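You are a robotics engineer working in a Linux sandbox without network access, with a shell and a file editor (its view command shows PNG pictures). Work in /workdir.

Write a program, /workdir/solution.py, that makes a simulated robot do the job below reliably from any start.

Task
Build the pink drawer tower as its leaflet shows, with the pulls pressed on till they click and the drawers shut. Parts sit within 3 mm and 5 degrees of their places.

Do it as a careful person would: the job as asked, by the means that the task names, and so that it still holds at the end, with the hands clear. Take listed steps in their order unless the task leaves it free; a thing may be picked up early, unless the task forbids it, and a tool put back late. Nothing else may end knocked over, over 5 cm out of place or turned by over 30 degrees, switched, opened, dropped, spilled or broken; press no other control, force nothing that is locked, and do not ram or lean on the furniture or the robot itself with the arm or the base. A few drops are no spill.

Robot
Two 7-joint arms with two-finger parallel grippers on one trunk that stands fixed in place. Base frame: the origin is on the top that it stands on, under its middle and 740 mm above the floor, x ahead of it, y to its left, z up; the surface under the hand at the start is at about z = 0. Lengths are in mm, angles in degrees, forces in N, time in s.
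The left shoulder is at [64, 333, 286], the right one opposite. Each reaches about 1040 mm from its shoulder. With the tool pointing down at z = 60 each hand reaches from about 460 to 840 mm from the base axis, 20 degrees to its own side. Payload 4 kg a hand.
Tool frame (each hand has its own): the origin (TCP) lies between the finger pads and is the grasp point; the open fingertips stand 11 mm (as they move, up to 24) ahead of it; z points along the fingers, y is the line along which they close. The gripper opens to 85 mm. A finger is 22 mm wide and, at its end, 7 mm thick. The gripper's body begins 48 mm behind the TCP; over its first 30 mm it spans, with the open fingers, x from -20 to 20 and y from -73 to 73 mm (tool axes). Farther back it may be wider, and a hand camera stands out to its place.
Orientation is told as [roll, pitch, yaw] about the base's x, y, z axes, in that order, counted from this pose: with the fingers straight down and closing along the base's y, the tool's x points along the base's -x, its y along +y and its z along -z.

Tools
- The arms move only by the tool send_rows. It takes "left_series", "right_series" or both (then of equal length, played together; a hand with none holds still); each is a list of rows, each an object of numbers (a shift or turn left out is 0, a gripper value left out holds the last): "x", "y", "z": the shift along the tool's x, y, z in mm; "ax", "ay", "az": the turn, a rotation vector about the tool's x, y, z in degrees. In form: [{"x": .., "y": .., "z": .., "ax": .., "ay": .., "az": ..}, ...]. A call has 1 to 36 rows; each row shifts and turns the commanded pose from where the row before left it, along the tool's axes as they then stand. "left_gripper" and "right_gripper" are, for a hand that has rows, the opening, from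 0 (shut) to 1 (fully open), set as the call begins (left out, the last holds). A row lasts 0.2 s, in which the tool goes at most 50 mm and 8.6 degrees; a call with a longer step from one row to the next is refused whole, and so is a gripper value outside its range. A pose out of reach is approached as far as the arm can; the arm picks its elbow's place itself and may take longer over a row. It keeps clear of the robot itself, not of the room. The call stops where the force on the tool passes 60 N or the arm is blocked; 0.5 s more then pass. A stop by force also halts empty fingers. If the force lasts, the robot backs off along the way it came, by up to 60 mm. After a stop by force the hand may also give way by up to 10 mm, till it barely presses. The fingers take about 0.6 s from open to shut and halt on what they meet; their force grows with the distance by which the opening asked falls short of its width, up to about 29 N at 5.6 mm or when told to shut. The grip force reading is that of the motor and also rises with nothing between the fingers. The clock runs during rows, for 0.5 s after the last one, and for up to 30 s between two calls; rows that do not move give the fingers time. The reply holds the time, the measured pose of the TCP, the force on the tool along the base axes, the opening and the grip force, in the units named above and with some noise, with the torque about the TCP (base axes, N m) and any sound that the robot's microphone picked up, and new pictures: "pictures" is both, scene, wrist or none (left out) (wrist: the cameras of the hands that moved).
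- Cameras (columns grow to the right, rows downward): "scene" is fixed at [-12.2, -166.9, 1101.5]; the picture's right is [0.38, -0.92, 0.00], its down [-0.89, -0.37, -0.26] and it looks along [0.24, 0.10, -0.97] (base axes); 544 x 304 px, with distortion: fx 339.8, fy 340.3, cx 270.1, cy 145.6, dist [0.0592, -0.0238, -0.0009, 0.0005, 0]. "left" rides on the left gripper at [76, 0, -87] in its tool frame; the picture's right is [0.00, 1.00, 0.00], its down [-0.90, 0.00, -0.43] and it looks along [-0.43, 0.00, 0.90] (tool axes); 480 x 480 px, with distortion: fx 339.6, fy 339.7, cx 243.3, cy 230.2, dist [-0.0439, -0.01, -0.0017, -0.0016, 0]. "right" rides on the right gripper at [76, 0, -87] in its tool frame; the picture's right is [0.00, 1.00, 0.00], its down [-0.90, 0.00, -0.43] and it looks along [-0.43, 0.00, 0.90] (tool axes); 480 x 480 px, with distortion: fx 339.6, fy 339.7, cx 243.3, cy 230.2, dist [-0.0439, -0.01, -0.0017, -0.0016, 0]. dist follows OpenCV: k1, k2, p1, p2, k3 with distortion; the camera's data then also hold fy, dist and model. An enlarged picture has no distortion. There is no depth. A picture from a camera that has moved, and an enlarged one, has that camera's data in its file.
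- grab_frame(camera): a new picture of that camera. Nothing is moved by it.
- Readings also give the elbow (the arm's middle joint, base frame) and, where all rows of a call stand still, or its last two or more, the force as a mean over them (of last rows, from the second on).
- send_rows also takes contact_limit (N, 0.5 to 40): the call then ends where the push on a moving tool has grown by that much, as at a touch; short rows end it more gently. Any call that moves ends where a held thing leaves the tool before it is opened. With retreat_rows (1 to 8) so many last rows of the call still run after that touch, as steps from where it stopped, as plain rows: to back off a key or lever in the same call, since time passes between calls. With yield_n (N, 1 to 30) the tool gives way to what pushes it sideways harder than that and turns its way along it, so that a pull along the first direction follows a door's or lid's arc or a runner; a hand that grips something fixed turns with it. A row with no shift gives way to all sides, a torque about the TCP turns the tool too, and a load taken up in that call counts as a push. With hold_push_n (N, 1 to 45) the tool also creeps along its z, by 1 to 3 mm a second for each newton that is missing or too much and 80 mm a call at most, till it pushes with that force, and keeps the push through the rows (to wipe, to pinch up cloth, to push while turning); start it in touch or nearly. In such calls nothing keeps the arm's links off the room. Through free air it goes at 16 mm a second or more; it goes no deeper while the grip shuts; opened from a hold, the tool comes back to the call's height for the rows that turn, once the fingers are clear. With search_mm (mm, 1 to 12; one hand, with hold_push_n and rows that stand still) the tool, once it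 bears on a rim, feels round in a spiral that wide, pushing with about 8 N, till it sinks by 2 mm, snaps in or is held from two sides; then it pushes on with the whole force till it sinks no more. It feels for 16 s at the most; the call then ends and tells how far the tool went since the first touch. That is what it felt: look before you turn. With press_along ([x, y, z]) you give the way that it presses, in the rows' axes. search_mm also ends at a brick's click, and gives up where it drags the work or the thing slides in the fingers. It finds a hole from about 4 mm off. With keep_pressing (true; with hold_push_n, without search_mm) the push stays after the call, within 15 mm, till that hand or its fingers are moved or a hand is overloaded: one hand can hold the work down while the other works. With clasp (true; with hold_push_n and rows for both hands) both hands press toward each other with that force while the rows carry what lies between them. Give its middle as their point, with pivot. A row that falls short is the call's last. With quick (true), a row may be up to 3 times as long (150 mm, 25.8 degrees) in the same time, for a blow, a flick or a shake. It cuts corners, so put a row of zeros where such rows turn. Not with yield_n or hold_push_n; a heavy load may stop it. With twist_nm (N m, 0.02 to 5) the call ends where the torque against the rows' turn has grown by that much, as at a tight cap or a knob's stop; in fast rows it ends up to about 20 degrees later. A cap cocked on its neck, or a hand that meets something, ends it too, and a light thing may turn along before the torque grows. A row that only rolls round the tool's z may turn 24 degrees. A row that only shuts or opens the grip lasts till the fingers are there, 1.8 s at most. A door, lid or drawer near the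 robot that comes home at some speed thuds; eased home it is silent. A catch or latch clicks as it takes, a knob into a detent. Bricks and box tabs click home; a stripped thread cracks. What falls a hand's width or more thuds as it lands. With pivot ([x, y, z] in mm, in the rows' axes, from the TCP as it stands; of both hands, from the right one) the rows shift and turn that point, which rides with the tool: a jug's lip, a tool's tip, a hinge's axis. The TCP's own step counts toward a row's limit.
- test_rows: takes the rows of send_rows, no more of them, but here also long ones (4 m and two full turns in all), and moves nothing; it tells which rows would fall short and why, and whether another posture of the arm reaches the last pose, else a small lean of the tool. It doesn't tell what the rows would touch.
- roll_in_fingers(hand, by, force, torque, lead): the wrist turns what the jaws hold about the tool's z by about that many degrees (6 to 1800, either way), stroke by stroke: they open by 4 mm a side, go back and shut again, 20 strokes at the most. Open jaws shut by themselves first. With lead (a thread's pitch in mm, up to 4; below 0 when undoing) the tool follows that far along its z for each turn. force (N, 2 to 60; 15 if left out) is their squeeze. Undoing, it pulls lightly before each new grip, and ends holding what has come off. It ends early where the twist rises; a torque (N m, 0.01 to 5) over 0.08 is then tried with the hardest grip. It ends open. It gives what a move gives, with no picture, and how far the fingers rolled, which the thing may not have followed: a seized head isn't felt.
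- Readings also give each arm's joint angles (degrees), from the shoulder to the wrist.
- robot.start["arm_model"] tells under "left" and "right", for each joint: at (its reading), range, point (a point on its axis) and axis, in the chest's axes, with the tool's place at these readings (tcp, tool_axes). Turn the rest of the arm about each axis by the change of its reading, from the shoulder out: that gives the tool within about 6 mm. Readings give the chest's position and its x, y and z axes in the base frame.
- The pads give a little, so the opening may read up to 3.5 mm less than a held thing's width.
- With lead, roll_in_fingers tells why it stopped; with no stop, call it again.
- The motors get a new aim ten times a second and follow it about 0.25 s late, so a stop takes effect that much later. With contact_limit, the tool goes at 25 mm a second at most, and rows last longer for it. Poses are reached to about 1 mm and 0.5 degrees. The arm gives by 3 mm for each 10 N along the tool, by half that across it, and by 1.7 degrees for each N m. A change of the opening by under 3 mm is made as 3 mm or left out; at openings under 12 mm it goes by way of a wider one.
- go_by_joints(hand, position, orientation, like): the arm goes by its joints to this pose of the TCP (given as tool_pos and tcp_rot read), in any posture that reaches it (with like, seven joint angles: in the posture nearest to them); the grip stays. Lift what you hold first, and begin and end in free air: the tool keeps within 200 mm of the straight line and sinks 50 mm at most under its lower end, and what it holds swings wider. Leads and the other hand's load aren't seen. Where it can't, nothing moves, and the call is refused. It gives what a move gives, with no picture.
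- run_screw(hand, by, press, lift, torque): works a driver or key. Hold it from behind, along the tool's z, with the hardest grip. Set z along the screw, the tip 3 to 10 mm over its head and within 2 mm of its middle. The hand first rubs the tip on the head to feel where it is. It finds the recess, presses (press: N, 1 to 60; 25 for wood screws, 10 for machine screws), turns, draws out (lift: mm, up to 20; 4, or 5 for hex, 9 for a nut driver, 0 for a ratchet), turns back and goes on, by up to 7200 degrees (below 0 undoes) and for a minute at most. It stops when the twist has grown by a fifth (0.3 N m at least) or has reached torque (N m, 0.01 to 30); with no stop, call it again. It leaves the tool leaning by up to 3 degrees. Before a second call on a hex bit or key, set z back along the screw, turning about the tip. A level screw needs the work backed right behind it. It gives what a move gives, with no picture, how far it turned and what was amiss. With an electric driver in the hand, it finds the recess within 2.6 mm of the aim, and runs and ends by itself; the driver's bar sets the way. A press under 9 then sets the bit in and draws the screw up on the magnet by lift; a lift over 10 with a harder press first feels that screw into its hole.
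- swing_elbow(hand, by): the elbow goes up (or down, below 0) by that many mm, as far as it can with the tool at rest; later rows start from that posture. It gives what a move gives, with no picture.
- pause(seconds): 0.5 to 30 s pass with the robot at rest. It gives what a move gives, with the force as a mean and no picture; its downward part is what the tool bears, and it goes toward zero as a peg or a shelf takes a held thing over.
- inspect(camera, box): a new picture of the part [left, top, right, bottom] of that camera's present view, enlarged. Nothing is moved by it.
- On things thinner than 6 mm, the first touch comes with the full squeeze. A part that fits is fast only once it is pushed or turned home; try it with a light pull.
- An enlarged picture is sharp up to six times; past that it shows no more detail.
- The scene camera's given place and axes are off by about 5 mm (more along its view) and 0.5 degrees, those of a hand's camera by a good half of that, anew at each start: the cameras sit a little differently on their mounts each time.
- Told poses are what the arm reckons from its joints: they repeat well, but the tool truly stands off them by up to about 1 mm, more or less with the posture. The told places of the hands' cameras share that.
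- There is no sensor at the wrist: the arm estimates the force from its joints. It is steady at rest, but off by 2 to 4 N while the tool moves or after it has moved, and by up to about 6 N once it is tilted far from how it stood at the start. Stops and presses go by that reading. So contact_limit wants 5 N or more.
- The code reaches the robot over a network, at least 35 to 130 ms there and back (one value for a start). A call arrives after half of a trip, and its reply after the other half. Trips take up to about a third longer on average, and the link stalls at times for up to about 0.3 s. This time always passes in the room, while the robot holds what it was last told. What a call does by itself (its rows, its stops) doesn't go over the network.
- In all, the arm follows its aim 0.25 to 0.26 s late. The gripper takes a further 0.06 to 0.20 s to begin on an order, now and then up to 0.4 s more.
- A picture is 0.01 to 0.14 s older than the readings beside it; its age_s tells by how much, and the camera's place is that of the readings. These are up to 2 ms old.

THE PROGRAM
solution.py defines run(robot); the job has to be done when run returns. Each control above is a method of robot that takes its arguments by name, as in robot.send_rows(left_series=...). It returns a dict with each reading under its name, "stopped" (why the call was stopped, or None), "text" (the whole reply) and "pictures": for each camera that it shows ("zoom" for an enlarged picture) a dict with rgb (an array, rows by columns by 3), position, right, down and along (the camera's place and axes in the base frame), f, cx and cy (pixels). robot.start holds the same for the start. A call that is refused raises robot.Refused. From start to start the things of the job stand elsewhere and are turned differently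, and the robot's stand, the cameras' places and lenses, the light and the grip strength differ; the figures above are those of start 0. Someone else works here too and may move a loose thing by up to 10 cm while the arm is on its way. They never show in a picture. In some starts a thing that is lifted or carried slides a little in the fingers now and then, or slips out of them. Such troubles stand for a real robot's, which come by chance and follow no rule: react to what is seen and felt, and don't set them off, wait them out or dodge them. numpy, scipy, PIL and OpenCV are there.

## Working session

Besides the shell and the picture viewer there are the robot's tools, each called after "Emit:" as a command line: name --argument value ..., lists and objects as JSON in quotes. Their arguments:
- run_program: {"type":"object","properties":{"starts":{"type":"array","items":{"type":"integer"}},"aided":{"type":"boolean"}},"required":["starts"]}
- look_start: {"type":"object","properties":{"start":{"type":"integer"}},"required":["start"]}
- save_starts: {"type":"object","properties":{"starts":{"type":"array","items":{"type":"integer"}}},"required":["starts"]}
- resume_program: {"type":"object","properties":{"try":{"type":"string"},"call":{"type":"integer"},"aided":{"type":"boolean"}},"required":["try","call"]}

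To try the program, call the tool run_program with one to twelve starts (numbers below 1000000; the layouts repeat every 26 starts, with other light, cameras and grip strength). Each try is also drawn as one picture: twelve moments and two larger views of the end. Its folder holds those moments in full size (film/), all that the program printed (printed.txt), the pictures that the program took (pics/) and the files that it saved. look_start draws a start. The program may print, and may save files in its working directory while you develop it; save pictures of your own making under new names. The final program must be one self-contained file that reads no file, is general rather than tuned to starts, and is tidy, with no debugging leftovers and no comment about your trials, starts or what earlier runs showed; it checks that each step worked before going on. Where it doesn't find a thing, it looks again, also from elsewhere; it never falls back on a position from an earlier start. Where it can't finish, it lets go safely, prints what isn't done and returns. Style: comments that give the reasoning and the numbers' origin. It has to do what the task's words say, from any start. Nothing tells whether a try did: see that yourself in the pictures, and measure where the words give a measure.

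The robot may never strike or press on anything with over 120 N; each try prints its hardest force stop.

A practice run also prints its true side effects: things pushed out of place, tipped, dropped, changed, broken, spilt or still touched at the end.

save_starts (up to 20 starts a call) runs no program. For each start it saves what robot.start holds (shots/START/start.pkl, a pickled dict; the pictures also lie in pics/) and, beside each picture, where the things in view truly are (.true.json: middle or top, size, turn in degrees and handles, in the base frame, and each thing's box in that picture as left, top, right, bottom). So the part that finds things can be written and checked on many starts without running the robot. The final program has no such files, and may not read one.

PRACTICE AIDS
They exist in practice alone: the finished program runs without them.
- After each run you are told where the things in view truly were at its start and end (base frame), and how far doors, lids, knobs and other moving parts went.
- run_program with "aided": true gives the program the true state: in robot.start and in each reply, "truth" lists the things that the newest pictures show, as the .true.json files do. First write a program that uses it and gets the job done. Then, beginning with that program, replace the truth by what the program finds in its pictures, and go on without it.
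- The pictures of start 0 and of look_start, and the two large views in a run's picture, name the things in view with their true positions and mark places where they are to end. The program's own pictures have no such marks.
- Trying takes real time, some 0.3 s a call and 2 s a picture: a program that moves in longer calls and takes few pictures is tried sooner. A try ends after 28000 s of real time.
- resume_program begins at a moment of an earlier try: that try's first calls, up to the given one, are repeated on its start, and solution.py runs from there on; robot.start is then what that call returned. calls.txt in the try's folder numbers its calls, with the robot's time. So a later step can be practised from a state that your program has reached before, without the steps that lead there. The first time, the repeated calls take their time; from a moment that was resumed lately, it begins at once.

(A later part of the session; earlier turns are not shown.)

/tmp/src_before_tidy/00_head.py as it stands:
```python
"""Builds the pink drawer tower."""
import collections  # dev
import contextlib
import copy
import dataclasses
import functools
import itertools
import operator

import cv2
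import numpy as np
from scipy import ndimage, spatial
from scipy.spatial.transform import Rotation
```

```bash
cd /workdir && cat src/00_head.py src/10_frames.py src/20_shapes.py
```

```text
"""Builds the pink drawer tower as its leaflet shows: on the base three storeys, each of two walls, a drawer with its pull
and its divider, and a shelf (the third gets the top instead), and then the cup in the top's well.

The parts' sizes are known, so each is found by fitting its edges to the pictures of the hands' cameras (`Fit`, `Scout`).
A grip is chosen that has room both where the part lies and where it goes; failing that, the part is laid down on the way
and taken anew (`plan_move`). The held part and its seat are measured from one place, the part is lowered till it touches,
and a last look tells whether it sits (`Watch`, `Hands`). What goes amiss raises a `Setback`; the `Job` then finds again
what has been dropped or moved and goes on from the first step that is still open.
"""
import collections  # dev
import contextlib
import copy
import dataclasses
import functools
import itertools
import operator

import cv2
import numpy as np
from scipy import ndimage, spatial
from scipy.spatial.transform import Rotation


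# ------------------------------------------------------------------ frames
# Poses are 4 x 4 matrices in the base frame; lengths in mm, angles in degrees.

X, Y, Z = np.eye(3)
DOWN = np.diag([-1.0, 1.0, -1.0, 1.0])  # the tool at roll = pitch = yaw = 0


def shift(x=0.0, y=0.0, z=0.0):
    T = np.eye(4)
    T[:3, 3] = x, y, z
    return T


def turn(axis, degrees=1.0):
    T = np.eye(4)
    T[:3, :3] = Rotation.from_rotvec(np.asarray(axis, float) * degrees, degrees=True).as_matrix()
    return T


def flat(x, y, z=0.0, yaw=0.0):
    """The pose of something that stands level."""
    return shift(x, y, z) @ turn(Z, yaw)


def inv(T):
    out = np.eye(4)
    out[:3, :3] = T[:3, :3].T
    out[:3, 3] = -T[:3, :3].T @ T[:3, 3]
    return out


def apply(T, points):
    return np.asarray(points, float) @ T[:3, :3].T + T[:3, 3]


def rotvec(T):
    return Rotation.from_matrix(T[:3, :3]).as_rotvec(degrees=True)


def nudge(six):
    """A small motion from a shift and a rotation vector."""
    return shift(*six[:3]) @ turn(six[3:])


def six_of(T):
    return np.r_[T[:3, 3], rotvec(T)]


def tidy(T):
    """The same pose without the rounding errors of a long product."""
    return nudge(six_of(T))


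def yaw_of(T):
    return np.degrees(np.arctan2(T[1, 0] - T[0, 1], T[0, 0] + T[1, 1]))


def wrap(degrees, period=360.0):
    return (degrees + period / 2) % period - period / 2


def norm(v):
    return np.sqrt(dot(v, v))


def unit(v):
    v = np.asarray(v, float)
    return v / np.maximum(norm(v), 1e-9)[..., None]


def dot(a, b):
    return np.einsum('...k,...k->...', a, b)


def skin(boxes, spacing):
    """Points on the faces of boxes."""
    out = []
    for low, high in boxes:
        ticks = [np.linspace(a, b, int(np.ceil((b - a) / spacing)) + 1) for a, b in zip(low, high)]
        grid = np.stack(np.meshgrid(*ticks), -1).reshape(-1, 3)
        out.append(grid[((grid == low) | (grid == high)).any(1)])
    return np.vstack(out)


def box_distance(points, boxes):
    """From each point to the nearest of the boxes; below zero inside."""
    out = abs(points[:, None] - boxes.mean(1)) - (boxes[:, 1] - boxes[:, 0]) / 2
    return (norm(np.maximum(out, 0)) + np.minimum(out.max(-1), 0)).min(1)


def corners(boxes):
    """The eight corners of a box, or of each of many."""
    return np.where(np.array(list(itertools.product((0, 1), repeat=3)), bool), boxes[..., 1:, :], boxes[..., :1, :])


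# ------------------------------------------------------------------ the kit
# Each part has its origin under its middle, x across the tower and y towards its back.
# The sizes were measured on enlarged pictures of the parts.

PEG_X, PEG_Y = 45.0, 50.0  # where the pegs and holes of the plates are
CORNERS = [(sx * PEG_X, sy * PEG_Y) for sx in (-1, 1) for sy in (-1, 1)]


def circle(x, y, r, n=24):
    a = np.arange(n) * 2 * np.pi / n
    return np.c_[x + r * np.cos(a), y + r * np.sin(a)]


def oblong(x0, x1, y0, y1, radii=(0, 0, 0, 0)):
    """Counter-clockwise outline from the corner (x1, y1) on, each corner with its own radius."""
    out = []
    for k, ((sx, sy), r) in enumerate(zip(((1, 1), (-1, 1), (-1, -1), (1, -1)), np.broadcast_to(radii, 4))):
        a = np.radians(90 * k + np.linspace(0, 90, 7 if r else 1))
        out.append(np.c_[(x1 if sx > 0 else x0) - sx * r + r * np.cos(a), (y1 if sy > 0 else y0) - sy * r + r * np.sin(a)])
    return np.vstack(out)


class Shape:
    """A part as points on its edges, which are looked for in pictures, and as boxes,
    which hide edges and which the gripper has to clear."""

    def __init__(self, colour, spacing=2.5):
        self.colour, self.spacing = colour, spacing
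        self.boxes, self.core = np.zeros((0, 2, 3)), None  # the core is the middle of its main body
        self.edges = np.zeros((0, 15))  # point, tangent, the two faces' normals, bevel, smooth, length

    def bounds(self):
        return np.array([self.boxes[:, 0].min(0), self.boxes[:, 1].max(0)])

    def hull(self):
        """The outermost points in 150 directions; their mean is the point that shows in the middle of every outline."""
        directions = unit(np.random.default_rng(0).normal(size=(75, 3)))
        return self.edges[(self.edges[:, :3] @ np.r_[directions, -directions].T).argmax(0), :3]

    @property
    def middle(self):
        return self.bounds.mean(0)

    @property
    def radius(self):
        return norm(self.bounds[1] - self.bounds[0]) / 2

    def box(self, x0, x1, y0, y1, z0, z1):
        self.boxes = np.r_[self.boxes, [np.sort([[x0, y0, z0], [x1, y1, z1]], axis=0)]]

    def edge(self, a, b, n1, n2, bevel=0.0, smooth=False):
        a, b = np.asarray(a, float), np.asarray(b, float)
        n = max(1, int(round(norm(b - a) / self.spacing)))
        points = a + (np.arange(n)[:, None] + 0.5) / n * (b - a)
        rest = np.r_[unit(b - a), unit(n1), unit(n2), bevel, smooth, norm(b - a) / n]
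        self.edges = np.r_[self.edges, np.c_[points, np.tile(rest, (n, 1))]]

    @staticmethod
    def _sides(outline, hollow):
        ends = np.roll(outline, -1, axis=0)
        normals = unit(np.c_[ends[:, 1] - outline[:, 1], outline[:, 0] - ends[:, 0], np.zeros(len(ends))])
        return ends, -normals if hollow else normals

    def rim(self, outline, z, bevel=0.0, hollow=False, slopes=(90, 0)):
        """A level edge between two faces whose normals rise by `slopes` degrees."""
        ends, normals = self._sides(outline, hollow)
        for a, b, n in zip(outline, ends, normals):
            n1, n2 = (n * np.cos(s) + Z * np.sin(s) for s in np.radians(slopes))
            self.edge((*a, z), (*b, z), n1, n2, bevel)

    def flanks(self, outline, z0, z1, bevel=0.0):
        """Upright edges; those of a round flank show only as its outline."""
        _, normals = self._sides(outline, False)
        for a, n1, n2 in zip(outline, np.roll(normals, 1, axis=0), normals):
            smooth = n1 @ n2 > 0.7
            self.edge((*a, z0), (*a, z1), n1, n2, 0.0 if smooth else bevel, smooth)

    def prism(self, outline, z0, z1, bevel=0.0, foot=True):
        if not len(self.edges):
            self.core = np.r_[(outline.min(0) + outline.max(0)) / 2, (z0 + z1) / 2]
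        self.rim(outline, z1, bevel)
        self.flanks(outline, z0, z1, bevel)
        if foot:
            self.rim(outline, z0, bevel, slopes=(-90, 0))

    def slab(self, x0, x1, y0, y1, z0, z1, r):
        """Boxes that fill an oblong with round corners."""
        self.box(x0 + r, x1 - r, y0, y1, z0, z1)
        self.box(x0, x1, y0 + r, y1 - r, z0, z1)

    def peg(self, x, y, z0, z1):
        """A peg 6 mm thick with a chamfered end."""
        self.rim(circle(x, y, 2, 10), z1, slopes=(90, 45))
        self.rim(circle(x, y, 3, 12), z1 - 1.5, slopes=(45, 0))
        self.flanks(circle(x, y, 3), z0, z1 - 1.5)
        self.box(x - 2.4, x + 2.4, y - 2.4, y + 2.4, z0, z1 - 0.5)

    def hole(self, x, y, z, r=3.3):
        self.rim(circle(x, y, r, 14), z - 1, hollow=True, slopes=(45, 0))
        self.rim(circle(x, y, r + 1, 14), z, hollow=True, slopes=(90, 45))

    def stop(self, z):
        """The ledge at a plate's back, against which a drawer shuts."""
        self.prism(oblong(-35.8, 35.8, 53, 56), z, z + 9, 0.3, foot=False)
        self.box(-35.8, 35.8, 53, 56, z, z + 9)


def make_plate(thickness):
    s = Shape('pink')
    s.prism(oblong(-51, 51, -56, 56, 4), 0, thickness, 0.5)
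    return s


def make_base():
    s = make_plate(9)
    s.slab(-51, 51, -56, 56, 0, 9, 3)
    s.stop(9)
    for x, y in CORNERS:
        s.peg(x, y, 9, 16)
    return s


def make_shelf():
    s, (side, front, back) = make_plate(8), (24.5, -36.5, 32.5)  # its window
    s.rim(oblong(-side, side, front, back), 8, hollow=True)
    s.rim(oblong(-side, side, front, back), 0, hollow=True, slopes=(-90, 0))
    for k in (-1, 1):
        s.box(k * side, k * 51, -53, 53, 0, 8)
    s.box(-48, 48, -56, front, 0, 8)
    s.box(-48, 48, back, 56, 0, 8)
    s.stop(8)
    for x, y in CORNERS:
        s.hole(x, y, 8)
    return s


def make_top():
    s, (side, front, back), (well, r) = make_plate(16), (32.7, -44, -12), (22, 22.1)  # its tray, and its well for the cup
    s.rim(oblong(-side, side, front, back), 16, hollow=True)
    s.rim(circle(0, well, r, 48), 16, hollow=True)
    s.slab(-51, 51, -56, 56, 0, 5, 3)
    for y0, y1 in ((-56, front), (back, well - r), (well + r, 56)):
        s.box(-48, 48, y0, y1, 0, 16)
    for k in (-1, 1):
        s.box(k * side, k * 51, -53, 53, 0, 16)
        s.box(k * r, k * side, back, 53, 0, 16)
    for x, y in CORNERS:
        s.hole(x, y, 16)
    return s


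def make_wall():
    s = Shape('pink')
    s.prism(oblong(-6, 6, -56, 56), 0, 34, 0.5)
    s.box(-6, 6, -56, 56, 0, 34)
    for k in (-1, 1):
        s.peg(0, k * PEG_Y, 34, 49)
        s.edge((-6, k * 44, 34), (6, k * 44, 34), Z, Z + 0.1 * Y)  # the seam of the post under the peg
    return s


def make_drawer():
    s, x, y, thick = Shape('white'), 38, 54, 2.8
    s.prism(oblong(-x, x, -y, y, 3.6), 0, 30, 0.85)
    s.rim(oblong(thick - x, x - thick, thick - y, y - thick, 3.6 - thick), 30, 0.3, hollow=True)
    s.slab(-x, x, -y, y, 0, 4, 2)
    for k in (-1, 1):
        s.box(k * x, k * (x - thick), 2 - y, y - 2, 0, 30)
        s.box(2 - x, x - 2, k * y, k * (y - thick), 0, 30)
    s.prism(oblong(-9, 9, -65, 1 - y), 0, 14, 0.5)  # the lug for the pull
    s.box(-9, 9, -65, -y, 0, 14)
    s.hole(0, -60, 14, 2.6)
    return s


def make_divider():
    s = Shape('yellow')
    s.prism(oblong(-34.5, 34.5, -1.3, 1.3), 0.7, 25, 0.2)
    s.box(-34.5, 34.5, -1.3, 1.3, 0, 25)
    return s


def make_pull():
    """The origin is where the stem leaves the underside."""
    s, x, front, back, height, r = Shape('teal', 1.0), 13, -15.5, 5.5, 10.5, 8.1
    s.prism(oblong(-x, x, front, back, (0, 0, r, r)), 0, height, 0.75)
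    s.box(-x, x, front + r / 2, back, 0, height)
    s.box(r / 2 - x, x - r / 2, front + 0.6, back, 0, height)
    s.flanks(circle(0, 0, 2.5), -7.8, 0)
    s.rim(circle(0, 0, 2.5, 12), -8, 0.5, slopes=(-90, 0))
    s.box(-1.7, 1.7, -1.7, 1.7, -8.5, 0)
    return s


def make_cup():
    s, r, height = Shape('teal'), 21, 48
    s.prism(circle(0, 0, r, 48), 0, height, 0.5)
    s.rim(circle(0, 0, r - 2.5, 48), height, 0.5, hollow=True)
    for a in np.radians((20, 45, 70)):
        s.box(-r * np.cos(a), r * np.cos(a), -r * np.sin(a), r * np.sin(a), 0, height - 1)
    return s


def make_board():
    """The dividers' wooden board; the origin lies under the middle one of its three slots."""
    s = Shape('board')
    s.prism(oblong(-40, 100, -66, 66, 4), 0, 12, 0.5)
    s.box(-40, 100, -66, 66, 0, 12)
    return s


def make_rack():
    """The stretch of the wooden peg board on which one wall stands."""
    s = Shape('board')
    s.prism(oblong(-25, 25, -63, 63), 0, 8)
    s.box(-25, 25, -63, 63, 0, 8)
    for k in (-1, 1):
        s.peg(0, k * PEG_Y, 8, 15.5)
    return s


SHAPES = dict(board=make_board(), rack=make_rack(), base=make_base(), wall=make_wall(), drawer=make_drawer(), pull=make_pull(),
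              divider=make_divider(), shelf=make_shelf(), top=make_top(), cup=make_cup())
```

```bash
cd /workdir && cat src/30_vision.py src/50_world.py
```

```text
# ------------------------------------------------------------------ pictures

COLOURS = ['pink', 'white', 'yellow', 'teal', 'board']
WOOD = np.array([0.18, -0.27], np.float32)  # the table's log(red / green) and log(blue / green) in neutral light


def ramp(value, low, high):
    return np.clip((value - low) / (high - low), 0, 1)


def disc(radius):
    return cv2.getStructuringElement(cv2.MORPH_ELLIPSE, (2 * int(round(radius)) + 1,) * 2)


def fill(image, points, value):
    cv2.fillConvexPoly(image, cv2.convexHull(np.int32(16 * points)), float(value), shift=4)


def sample(image, uv):
    """Bilinear values of an image at an array of (column, row) places."""
    flat_uv = np.ascontiguousarray(uv, np.float32).reshape(-1, 2)
    count = len(flat_uv)
    grid = np.resize(flat_uv, (count // 1024 + 1, 1024, 2))
    values = cv2.remap(image, grid, None, cv2.INTER_LINEAR, borderMode=cv2.BORDER_REPLICATE)
    return values.reshape(-1, *image.shape[2:])[:count].reshape(uv.shape[:-1] + image.shape[2:])


class Picture:
    """A picture with its camera; `blinds` are (pose, boxes) of the robot's parts that stand in the view."""

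    def __init__(self, data, mount=np.eye(4), blinds=()):
        self.told = np.eye(4)
        axes = np.c_[data['right'], data['down'], data['along']]
        self.told[:3, :3], self.told[:3, 3] = Rotation.from_matrix(axes).as_matrix(), data['position']
        self.mount, self.blinds = mount, list(blinds)
        self.f = np.array([data['f'], data.get('fy', data['f'])])
        self.centre = np.array([data['cx'], data['cy']])
        self.dist = np.asarray(data.get('dist', np.zeros(5)), float)
        self.rgb = np.asarray(data['rgb'])
        self.size = np.array(self.rgb.shape[1::-1])
        self._cache = {}

    @property
    def pose(self):
        return self.told @ self.mount

    def halved(self):
        """The picture at half the size and with half the grain."""
        small = copy.copy(self)
        small.rgb, small._cache = cv2.resize(self.rgb, None, fx=0.5, fy=0.5, interpolation=cv2.INTER_AREA), {}
        small.f, small.centre, small.size = self.f / 2, (self.centre - 0.5) / 2, np.array(small.rgb.shape[1::-1])
        return small

    def pixel(self, local):
        """Pixels of points given in the camera's own frame."""
        xy = local[..., :2] / np.maximum(local[..., 2:], 1e-3)
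        xy = np.clip(xy, -1.5, 1.5)  # the lens model folds back far outside the view
        x, y = xy[..., 0], xy[..., 1]
        k1, k2, p1, p2, k3 = self.dist
        r2 = x * x + y * y
        radial = 1 + r2 * (k1 + r2 * (k2 + r2 * k3))
        xy = np.stack([x * radial + 2 * p1 * x * y + p2 * (r2 + 2 * x * x),
                       y * radial + p1 * (r2 + 2 * y * y) + 2 * p2 * x * y], -1)
        return xy * self.f + self.centre

    def project(self, points):
        return self.pixel(apply(inv(self.pose), points))

    def within(self, uv, margin=0.0):
        return np.all((uv >= margin) & (uv <= self.size - 1 - margin), axis=-1)

    def ray(self, uv):
        K = np.array([[self.f[0], 0, self.centre[0]], [0, self.f[1], self.centre[1]], [0, 0, 1]])
        xy = cv2.undistortPoints(np.reshape(uv, (-1, 1, 2)).astype(float), K, self.dist).reshape(np.shape(uv))
        return unit(np.concatenate([xy, np.ones(xy.shape[:-1] + (1,))], -1) @ self.pose[:3, :3].T)

    def on_level(self, uv, z):
        ray, eye = self.ray(uv), self.pose[:3, 3]
        return eye + ray * ((z - eye[2]) / np.minimum(ray[..., 2:], -1e-3))

    def _kept(self, key, make):
        if key not in self._cache:
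            self._cache[key] = make()
        return self._cache[key]

    def logs(self):
        """Logarithms of the colours: shade and exposure then only add a constant."""
        return np.log(cv2.GaussianBlur(self.rgb.astype(np.float32), (0, 0), 0.8) + 6)

    def channels(self):
        """Brightness and two colour differences, in which edges are measured."""
        mix = np.array([[0.33, 0.33, 0.33], [0.5, -1.0, 0.5], [0.7, 0.0, -0.7]], np.float32)
        return self._kept('channels', lambda: self.logs() @ mix.T)

    def tints(self):
        """Redness and blueness, counted from the table's, which takes out the camera's colour cast."""
        def make():
            r, g, b = np.moveaxis(self.logs(), -1, 0)
            tints, wood = np.stack([r - g, b - g], -1), WOOD
            for reach in (0.16, 0.1):
                table = tints[::4, ::4][(norm(tints[::4, ::4] - wood) < reach) & (g[::4, ::4] > 3.3)]
                if len(table) > 500:
                    wood = np.median(table, axis=0)
            return np.moveaxis(tints - wood, -1, 0)
        return self._kept('tints', make)

    def colour(self, name):
        """How surely each pixel has a colour, from 0 to 1. Counted from the table, white lies at (-0.19, 0.26),
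        pink at (0.25, 0.3), or (0.3, 0) where the table lights it, teal beyond (-0.5, 0.2) and yellow beyond (0, -0.45)."""
        def make():
            red, blue = self.tints()
            if name == 'pink':
                return ramp(blue + 0.8 * red, 0.13, 0.25) * ramp(red, -0.12, -0.02)
            if name == 'teal':
                return ramp(red, -0.35, -0.55) * ramp(blue, -0.05, 0.08)
            if name == 'yellow':
                return cv2.dilate(ramp(blue, -0.17, -0.32) * ramp(red, 0.35, 0.22), disc(1))  # glare pales a divider's narrow top
            if name == 'white':
                return ramp(blue, 0.09, 0.18) * ramp(red, 0.0, -0.1) * ramp(red, -0.45, -0.3)
            if name == 'board':
                return ramp(blue, 0.09, 0.05) * ramp(abs(red), 0.2, 0.12)
            return ramp(abs(blue), 0.13, 0.07) * ramp(abs(red + 0.3 * blue), 0.08, 0.04)
        return self._kept(name, lambda: make().astype(np.float32))

    def open_view(self):
        """1 where no part of the robot stands in the view."""
        def make():
            mask, back = np.ones(self.rgb.shape[:2], np.uint8), inv(self.pose)
            for pose, boxes in self.blinds:
                for box in boxes:
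                    local = apply(back @ pose, skin([box], 40))
                    local = local[local[:, 2] > 0.3 * norm(local)]
                    if len(local) > 2:
                        cv2.fillConvexPoly(mask, cv2.convexHull(np.int32(self.pixel(local))), 0)
            return cv2.erode(mask, np.ones((13, 13), np.uint8), borderValue=1).astype(np.float32)
        return self._kept('open', make)

    def shows(self, points, margin=2.0):
        """The pixels of points, and which of them are in plain view."""
        local = apply(inv(self.pose), points)
        uv = self.pixel(local)
        return uv, self.within(uv, margin) & (local[..., 2] > 0) & (sample(self.open_view(), uv) > 0.5)

    def ground(self, level, corner, cells, cell):
        """The pixels of a level grid (rows along y), and a weight that is 1 for a view straight down and 0 for none.
        Only every fourth cell is worked out; those between follow smoothly."""
        coarse = -(-np.asarray(cells) // 4)
        ticks = [corner[k] + cell * (4 * np.arange(coarse[k]) + 1.5) for k in (0, 1)]
        grid = np.stack(np.meshgrid(*ticks, [level]), -1)[:, :, 0]
        local = apply(inv(self.pose), grid)
        steep = np.maximum(unit(self.pose[:3, 3] - grid)[..., 2], 0) ** 8 * (local[..., 2] > 0.5 * norm(local))
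        uv, steep = (cv2.resize(np.float32(a), None, fx=4, fy=4)[:cells[1], :cells[0]] for a in (self.pixel(local), steep))
        return uv, steep * cv2.remap(self.open_view(), uv, None, cv2.INTER_NEAREST)

    def edges(self):
        """How surely each pixel lies on an edge, from 0 to 1, and the direction across that edge."""
        def make():
            gx, gy = (cv2.Sobel(self.channels(), cv2.CV_32F, *d, scale=1 / 8) for d in ((1, 0), (0, 1)))
            xx, yy, xy = dot(gx, gx), dot(gy, gy), dot(gx, gy)
            size = np.sqrt(xx + yy)
            ridge = size >= 0.7 * cv2.dilate(size, np.ones((3, 3), np.uint8))
            return ridge * size / (size + 0.03), 0.5 * np.arctan2(2 * xy, xx - yy)
        return self._kept('edges', make)

    def edge_maps(self, blur):
        """For 8 directions: how near each pixel is to an edge that runs across that direction."""
        def make():
            strength, across = self.edges()
            reach = cv2.getStructuringElement(cv2.MORPH_ELLIPSE, (2 * blur + 1,) * 2)
            return np.stack([cv2.GaussianBlur(cv2.dilate(strength * np.cos(across - a) ** 8, reach), (0, 0), 0.6 * blur)
                             for a in np.float32(np.arange(8) * np.pi / 8)])
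        return self._kept(('edges', blur), make)


def reconcile(pictures, colour, spot, reach):
    """The tool stands up to a millimetre off its reading, differently in each posture. That shows across the plane of two
    lines of sight, where a patch of colour at the `spot` has to begin and end alike in both pictures.
    Their cameras are moved till it does."""
    eyes = [picture.pose[:3, 3] - spot for picture in pictures]
    across, ticks, lags = unit(np.cross(*eyes)), np.arange(-reach, reach, 0.2), np.arange(-15, 16)
    grid = spot + ticks[:, None, None] * across + ticks[::4, None] * unit(eyes[0] - eyes[1])
    widths = (sample(picture.colour(colour), picture.project(grid)).sum(1) for picture in pictures)
    first, second = (ndimage.gaussian_filter1d(np.minimum(width, 4), 2, order=1) for width in widths)
    lag = max(lags, key=lambda k: (0.3 + first @ np.roll(second, k)) * np.exp(-0.5 * (k / 15) ** 2))
    for picture, share in zip(pictures, (-0.1, 0.1)):
        picture.told = shift(*share * lag * across) @ picture.told


def hidden(points, eye, solids, grow=0.0):
    """Which points have one of the solids, (pose, boxes) each, between them and the eye."""
    out = np.zeros(len(points), bool)
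    for pose, boxes in solids:
        back = inv(pose)
        start = np.float32(apply(back, points).T[:, None])
        step = np.float32(apply(back, eye)[:, None, None]) - start + np.float32(1e-12)
        a, b = ((np.float32(side.T[..., None]) - start) / step for side in (boxes[:, 0] - grow, boxes[:, 1] + grow))
        enter, leave = np.minimum(a, b).max(0), np.maximum(a, b).min(0)
        out |= ((enter < leave) & (leave > 0) & (enter < 1)).any(0)
    return out


class Outline:
    """The edge points of a group of parts that one picture should show.
    `members` are (shape, pose within the group); `others` are solids that may hide them."""

    def __init__(self, members, pose, picture, others=()):
        self.picture = picture
        eye = picture.pose[:3, 3]
        own = [(pose @ place, shape.boxes) for shape, place in members]
        found = []
        for shape, place in members:
            e, T = shape.edges, pose @ place
            point, tangent, n1, n2 = apply(T, e[:, :3]), *(e[:, k:k + 3] @ T[:3, :3].T for k in (3, 6, 9))
            view = unit(eye - point)
            f1, f2 = dot(n1, view), dot(n2, view)
            contour = (f1 > 0) != (f2 > 0)
            # On a bevel the contour lies where the view grazes it, and a crease in its middle.
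            out = unit(np.where(contour[:, None], n1 * abs(f2)[:, None] + n2 * abs(f1)[:, None], n1 + n2))
            point = point + e[:, 12:13] * (out - (n1 + n2) / (1 + dot(n1, n2))[:, None])
            keep = contour | ((f1 > 0) & (e[:, 13] == 0))
            keep &= picture.within(picture.project(point), 3) & (abs(dot(tangent, view)) < 0.985)
            rows = np.c_[point, tangent, out, contour, e[:, 14] * norm(np.cross(tangent, view)),
                         np.full(len(e), COLOURS.index(shape.colour))]
            found.append(rows[keep])
        rows = np.vstack(found)
        rows = rows[~hidden(rows[:, :3] + 0.5 * rows[:, 6:9], eye, own, -0.1)]
        rows = rows[~hidden(rows[:, :3] + 0.8 * unit(eye - rows[:, :3]), eye, others, 0.2)]
        rows = rows[~hidden(rows[:, :3], eye, picture.blinds, 1.0)]
        world = rows[:, :3]
        self.points, self.contour, self.length = apply(inv(pose), world), rows[:, 9] > 0, rows[:, 10]
        self.colours = rows[:, 11].astype(int)
        self.uv = picture.project(world)
        along = unit(picture.project(world + 0.1 * rows[:, 3:6]) - self.uv)
        normal = np.c_[along[:, 1], -along[:, 0]]
        outward = dot(picture.project(world + 0.1 * rows[:, 6:9]) - self.uv, normal) >= 0
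        self.normal = np.where(outward[:, None], normal, -normal)
        self.scale = picture.f[0] / norm(world - eye)  # pixels to the mm
        # Edges that fall within two pixels of each other share one edge in the picture.
        gaps, reach = np.float32(self.uv[:, None] - self.uv), 2.5 * self.scale
        across, lengthwise = dot(gaps, np.float32(self.normal)), dot(gaps, np.float32(along))
        crowd = (np.exp(-0.125 * across ** 2) * np.maximum(1 - abs(lengthwise) / np.float32(reach), 0)).T @ self.length / 2.5
        self.weight = self.length * np.where(self.contour, 1.0, 0.6) / np.maximum(crowd, 1) ** 1.5
        # Errors of neighbouring points go together: 20 mm of edge count as one reading good to 0.15 mm or half a pixel.
        self.firmness = self.weight / 20 / (0.5 ** 2 + (0.15 * self.scale) ** 2)

    def colour_at(self, uv):
        """The colour map of each point's own part, at places shaped (..., points, 2)."""
        return sum((self.colours == k) * sample(self.picture.colour(COLOURS[k]), uv) for k in np.unique(self.colours))

    def flow(self, pose, axes):
        """Pixels that each point moves for each of the six small motions in the frame `axes`."""
        local = apply(inv(axes) @ pose, self.points)
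        steps = [0 * local] + [e + 0 * local for e in np.eye(3)] + [local @ np.radians(np.cross(e, np.eye(3))) for e in np.eye(3)]
        uv = self.picture.project(apply(axes, local + 0.01 * np.array(steps)))
        return np.moveaxis(uv[1:] - uv[0], 0, -1) / 0.01

    def gradient(self, pose, axes):
        """The same across each point's edge."""
        return np.einsum('nd,ndk->nk', self.normal, self.flow(pose, axes))

    def peaks(self, reach):
        """Offsets along each point's normal, and how much each looks like this edge."""
        steps = np.arange(-reach - 1, reach + 1.01, 0.5)
        uv = self.uv + steps[:, None, None] * self.normal
        side = np.c_[-self.normal[:, 1], self.normal[:, 0]]
        profile = sum(sample(self.picture.channels(), uv + k * side) for k in (-1.5, 0, 1.5)) / 3
        slope = norm(profile[2:] - profile[:-2])
        left, mid, right = slope[:-2], slope[1:-1], slope[2:]
        offset = steps[2:-2, None] + 0.25 * (left - right) / np.minimum(left - 2 * mid + right, -1e-6)
        uv = uv[2:-2]
        inner, outer = self.colour_at(uv - 2.5 * self.normal), self.colour_at(uv + 2.5 * self.normal)
        # A contour has the part's colour inside and counts more with another outside; a crease has it on both sides.
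        # Light from the neighbours tints a part, so the wrong colour only weakens an edge.
        fits = np.where(self.contour, inner * (1 - 0.35 * outer), np.sqrt(inner * outer))
< truncated lines 277-297 >
...n(grid)), len(grid) // 300 + 1):
            uv = np.float32(o.uv.ravel() + grid[part] @ flow.reshape(-1, len(spans)).T).reshape(len(part), -1, 2)
            col, row = (np.clip(np.int32(uv[..., k] + 0.5), 0, picture.size[k] - 1) for k in (0, 1))
            inner, outer, edge = o.colour_at(uv - aside), o.colour_at(uv + aside), maps[bins, row, col]
            score[part] += (edge * (1 + inner) / 2 + 0.25 * o.contour * (inner - outer)) @ weight
    peaks = np.flatnonzero(score >= ndimage.maximum_filter(score.reshape([len(t) for t in ticks]), 3).ravel())
    steps = grid[peaks[np.argsort(-score[peaks])[:count]]] @ np.eye(6)[list(spans)]
    return [tidy(axes @ nudge(six) @ inv(axes) @ pose) for six in steps]


def pull_of_edges(o, width):
    """Each point's offset to its likeliest edge, the trust in it, and how well its colour fits."""
    offset, strength, colour = o.peaks(np.ceil(2.5 * width))
    likely = strength * np.exp(-0.5 * (offset / width) ** 2)
    best = likely.argmax(0), np.arange(len(o.uv))
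    return offset[best], likely[best], colour[best]


def leverage(J, weights, stiffness):
    """How much of a pose each edge point decides. The ends of a long thin part are short, but they alone fix it lengthwise."""
    return weights * dot(J @ np.linalg.inv(stiffness + J.T @ (J * weights[:, None])), J)


class Fit:
    """Moves a group of parts from the pose `start` till its edges lie on those of the pictures.
    `spread` is the doubt of `prior` in the six motions of the frame `axes`. Gives the pose, the length of edge that is `seen`,
    the share of it that was found (`match`), the `oddness` of the pose, and a `merit` by which to compare fits."""

    WIDTHS = (3.0, 3.0, 2.0, 2.0, 1.4, 1.0, 1.0, 1.0)  # how many pixels from each point its edge is looked for, round by round

    def __init__(self, members, prior, pictures, spread, others, axes, start):
        to_axes, self.pose = inv(prior) @ axes, start
        stiffness = np.diag(1 / np.square(spread))
        self.seen = self.match = self.oddness = self.merit = 0.0
        self.plain = self.colour = self.doubt = 0.0  # dev
        for width in self.WIDTHS:
            here = self.pose @ to_axes
            off, rows, self.pairs = six_of(inv(axes) @ here), [], []
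            for o in (Outline(members, self.pose, picture, others) for picture in pictures):
                if len(o.uv):
                    offset, trust, colour = pull_of_edges(o, width)
                    rows.append((o.gradient(self.pose, here), offset, trust, colour, o.weight, o.firmness))
                    self.pairs.append((o, o.uv + offset[:, None] * o.normal, trust * o.firmness))
            if not rows:
                return
            J, offset, trust, colour, weight, firmness = map(np.concatenate, zip(*rows))
            pulls = J.T * trust * firmness
            step = np.linalg.solve(stiffness + pulls @ J, pulls @ offset - stiffness @ off)
            self.pose = tidy(here @ nudge(step) @ inv(to_axes))
        self.seen, say = weight.sum(), leverage(J, 0.5 * firmness, stiffness)
        share = 0.3 * weight / self.seen + 0.7 * say / say.sum()
        self.match = trust @ share * ramp(colour @ weight / self.seen, 0.05, 0.4)
        self.oddness = off @ stiffness @ off
        self.merit = self.seen * (self.match - 0.25) - 2 * self.oddness
        self.plain, self.colour = trust @ weight / self.seen, colour @ weight / self.seen  # dev
        self.doubt = np.sqrt(np.diag(np.linalg.inv(stiffness + pulls @ J)))  # dev


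merit = operator.attrgetter('merit')


def best_fit(members, prior, pictures, spread, others, axes, spans, count=3):
    """The best of the fits from a sweep's `count` best poses and, if more than one is asked for, from the prior itself."""
    starts = sweep(members, prior, pictures, others, axes, spans, count) + [prior] * (count > 1)
    fit = max((Fit(members, prior, pictures, spread, others, axes, start) for start in starts), key=merit)
    fit.args = (members, prior, pictures, spread, others, axes, spans)  # dev
    return fit


def fit_mount(fits):
    """The camera's true place on its mount, and the pose of a plate on the table, from fits of that plate to one picture each,
    with the hand turned different ways. The mount is off by about 4 mm and 0.3 degrees."""
    mount, pose = fits[0].pairs[0][0].picture.mount, fits[0].pose
    stiffness = np.diag(1 / np.square([4, 4, 4, 0.3, 0.3, 0.3, 50, 50, 0.3, 0.1, 0.1, 20]))
    for _ in range(4):
        H, g = stiffness.copy(), -stiffness @ np.r_[six_of(mount), six_of(inv(flat(*pose[:2, 3], 0, yaw_of(pose))) @ pose)]
        for o, targets, w in (pair for fit in fits for pair in fit.pairs):
            o.picture.mount = mount
            J = np.c_[-o.gradient(pose, o.picture.pose), o.gradient(pose, pose)]
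            miss = dot(targets - o.picture.project(apply(pose, o.points)), o.normal)
            H, g = H + J.T @ (J * w[:, None]), g + J.T @ (w * miss)
        step = np.linalg.solve(H, g)
        mount, pose = mount @ nudge(step[:6]), pose @ nudge(step[6:])
    return mount, pose


# ------------------------------------------------------------------ what stands where
# The hands come and go from above, so a map of heights tells all that they may meet.


class Relief:
    """How high things that are no parts may stand on each spot: the leaflets, the other kit, the room's walls.
    Wherever a picture saw the table or a part, its line of sight is free; what no line has passed counts as taken."""

    CORNER, CELLS, CELL, UNSEEN = np.array([-200.0, -1100.0]), (240, 440), 5.0, 2000.0
    LEVELS = (300, 245, 200, 165, 135, 110, 90, 72, 56, 42, 30, 20, 11, 0)

    def __init__(self, rig):
        self.heights = np.full(self.CELLS[::-1], self.UNSEEN, np.float32)
        self.measured = self.distances = None
        # The robot hides the table on its own side, where nothing else stands.
        y = [arm.chain.shoulder[1] for arm in rig.arms]
        self.clear(np.array([[x, side] for x in (-200, 120) for side in (min(y) - 100, max(y) + 100)]), 0)

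    def cells(self, points):
        return (points[..., :2] - self.CORNER) / self.CELL

    def clear(self, outline, height):
        limit = np.full_like(self.heights, self.UNSEEN)
        fill(limit, self.cells(outline), height)
        self.heights = np.minimum(self.heights, limit)

    def carve(self, picture, parts, doubt=1):
        """`doubt` is by how many pixels the camera's place may be off."""
        def solid(colour):
            return cv2.morphologyEx(np.uint8(picture.colour(colour) > 0.5), cv2.MORPH_CLOSE, disc(1))

        def covers(part, margin):
            mask, box = np.zeros(picture.rgb.shape[:2], np.uint8), part.shape.bounds + np.outer([-1, 1], [margin, margin, 0])
            local = apply(inv(picture.pose) @ part.pose, corners(box))
            if local[:, 2].min() > 10:
                fill(mask, picture.pixel(local), 1)
            return mask

        # The height at which each pixel's line of sight ends.
        ends = np.where(cv2.morphologyEx(solid('table'), cv2.MORPH_OPEN, disc(3)), 0, self.UNSEEN).astype(np.float32)
        for part in parts:
            layers = [(cv2.dilate(solid(part.shape.colour), disc(4)) & covers(part, 4), part.top - 2)]
            if part.kind in ('wall', 'divider'):  # their wooden racks are 12 mm high at most
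                layers.append((cv2.dilate(solid('board'), disc(2)) & covers(part, 70 if part.kind == 'divider' else 25), 10))
            for mask, height in layers:
                ends = np.where(mask, np.minimum(ends, height), ends).astype(np.float32)
        ends = cv2.dilate(ends, disc(doubt))
        for level in self.LEVELS:
            uv, weight = picture.ground(level, self.CORNER, self.CELLS, self.CELL)
            free = (weight > 0.005) & (cv2.remap(ends, uv, None, cv2.INTER_NEAREST) <= level)
            self.heights[free] = np.minimum(self.heights[free], level)
        # What is less than 100 mm wide is no wall of the room, and nothing on the table is taller than a leaflet.
        wide = cv2.morphologyEx(np.uint8(self.heights == self.UNSEEN), cv2.MORPH_OPEN, disc(50 / self.CELL))
        self.heights = np.where(wide, self.heights, np.minimum(self.heights, self.LEVELS[0]))

    def from_walls(self, points):
        """How far points are from the room's walls, the leaflets and what has not been seen."""
        if self.measured is not self.heights:
            self.measured, seen = self.heights, np.uint8(self.heights < self.UNSEEN)
            self.distances = self.CELL * cv2.distanceTransform(seen, cv2.DIST_L2, cv2.DIST_MASK_PRECISE)
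        return sample(self.distances, self.cells(points))

    def covers(self, picture):
        """The pixels whose lines of sight may end on something that is no part."""
        uv = np.stack(np.meshgrid(*(np.arange(2, n, 4) for n in picture.size)), -1)
        hit = np.any([sample(self.heights, self.cells(picture.on_level(uv, z))) > z + 10 for z in (0, 40, 90, 150)], axis=0)
        return cv2.resize(np.uint8(hit), tuple(picture.size), interpolation=cv2.INTER_NEAREST)

    def near_table(self, point):
        """Whether any table has been seen within 60 mm of the point."""
        col, row = np.int32(self.cells(point))
        return self.heights[row - 12:row + 13, col - 12:col + 13].min() == 0

    def clear_under(self, part, margin=4.0, height=0.0):
        box = part.shape.bounds + np.outer([-1, 1], [margin] * 3)
        self.clear(apply(part.pose, corners(box)), height)

    @contextlib.contextmanager
    def shaved(self, parts, cells):
        """The map errs on the safe side. For a while, so many cells are taken off all that it shows near these parts."""
        heights, near = self.heights, np.zeros(self.heights.shape, np.uint8)
        for part in parts if cells else ():
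            fill(near, self.cells(circle(*part.middle[:2], part.shape.radius + 80)), 1)
            self.clear_under(part, 3 * cells, max(part.bottom, 0))
        self.heights = np.where(near, np.minimum(self.heights, cv2.erode(heights, disc(cells))), heights)
        try:
            yield
        finally:
            self.heights = heights


class Terrain:
    """The heights of everything in a square, and how far points stand above them."""

    def __init__(self, solids, centre, half, cell, relief=None):
        self.corner, self.cell, self.maps = np.asarray(centre[:2], float) - half, cell, {}
        self.heights = np.zeros((int(2 * half / cell),) * 2, np.float32)
        boxes = [box for pose, boxes in solids for box in apply(pose, corners(boxes))]
        for box in sorted(boxes, key=lambda b: b[:, 2].max()):
            fill(self.heights, (box[:, :2] - self.corner) / cell, box[:, 2].max())
        if relief:
            to_relief = np.c_[np.eye(2) * cell, self.corner - relief.CORNER] / relief.CELL
            rest = cv2.morphologyEx(relief.heights, cv2.MORPH_CLOSE, np.ones((2, 2)))
            rest = cv2.warpAffine(rest, to_relief, self.heights.shape, flags=cv2.INTER_NEAREST | cv2.WARP_INVERSE_MAP,
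                                  borderValue=relief.UNSEEN)
            self.heights = np.maximum(self.heights, rest)

    def headroom(self, poses, points, margin):
        """For each pose: how far its points stay above all that lies within `margin` of them sideways.
        Below zero, that much of each thing's rim doesn't count."""
        if margin not in self.maps:
            self.maps[margin] = (cv2.dilate if margin >= 0 else cv2.erode)(self.heights, disc(abs(margin) / self.cell))
        poses = np.float32(poses).reshape(-1, 4, 4)
        x, y, z = np.moveaxis(poses[:, :3, :3] @ np.float32(points.T) + poses[:, :3, 3:], 1, 0)
        col, row = (np.clip(np.int32((v - np.float32(c)) / np.float32(self.cell) + 0.5), 0, len(self.heights) - 1)
                    for v, c in zip((x, y), self.corner))
        return (z - self.maps[margin][row, col]).min(1)


class World:
    """The parts, loose or built in, and all else that the hands must keep off."""

    def __init__(self, rig):
        self.rig, self.relief = rig, Relief(rig)
        self.parts, self.tower = [], []

    @property
    def loose(self):
        held = [arm.held for arm in self.rig.arms]
        return [p for p in self.parts if p not in self.tower and p not in held and not p.lost]

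    def riders(self, part):
        """A part with all that is built into it."""
        return [part] + [rider for p in self.parts if p.seat and p.seat.host is part for rider in self.riders(p)]

    def built_in(self, part):
        """The same without a part that has yet to pass its check."""
        return [p for p in self.riders(part) if p in self.tower]

    def move(self, part, pose):
        motion = pose @ inv(part.pose)
        for rider in self.riders(part):
            rider.pose = tidy(motion @ rider.pose)

    def known(self, skip=()):
        return [p for p in self.loose + self.tower if p not in skip]

    def solids(self, skip=()):
        return [p.solid for p in self.known(skip)]

    def elbow_room(self, arm, q):
        """The air between the arm and the room's walls; it is 65 mm thick up to the elbow and 50 mm at the wrist."""
        return (self.relief.from_walls(arm.chain.spine(q)[:, 8:32]) - np.interp(np.arange(24), [9, 15], [65, 50])).min(1)

    def reach(self, arm, poses):
        """Joint angles for the poses, and their slack; 2 mm of elbow room beyond the first 10 count as one degree."""
        q, slack = arm.chain.solve(poses)
        return q, np.minimum(slack, (self.elbow_room(arm, q) - 10) / 2)

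    def free_spots(self, part):
        """Bare spots of the table on which to lay a part down: roomy, off the tower and within easy reach of both arms."""
        terrain = self.terrain(skip=[part])
        room = terrain.cell * cv2.distanceTransform(np.uint8(terrain.heights < 12), cv2.DIST_L2, 5) - part.shape.radius
        bare = terrain.cell * cv2.distanceTransform(np.uint8(terrain.heights == 0), cv2.DIST_L2, 5) > part.shape.radius
        rows, cols = np.nonzero(bare & (room > 12))
        spots = np.c_[cols, rows] * terrain.cell + terrain.corner
        stretch = [abs(norm(spots - arm.chain.shoulder[:2]) - 470) for arm in self.rig.arms]
        worth = np.minimum(room[rows, cols], 70) - np.maximum(np.max(stretch, 0) - 150, 0) / 8 - np.min(stretch, 0) / 20
        fit = (spots[:, 0] > 170) & (norm(spots - self.tower[0].pose[:2, 3]) > 120 + part.shape.radius)
        while fit.any():
            best = spots[fit][worth[fit].argmax()]
            yield best
            fit &= norm(spots - best) > 120

    def terrain(self, centre=(400, 0), half=900.0, cell=4.0, skip=()):
        return Terrain(self.solids(skip) + [(np.eye(4), self.rig.trunk)], centre, half, cell, self.relief)

    def floor(self, part):
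        """The height of what lies under a part's middle."""
        return float(self.terrain(part.middle, 3.0, 1.0, [part]).heights.max())
```

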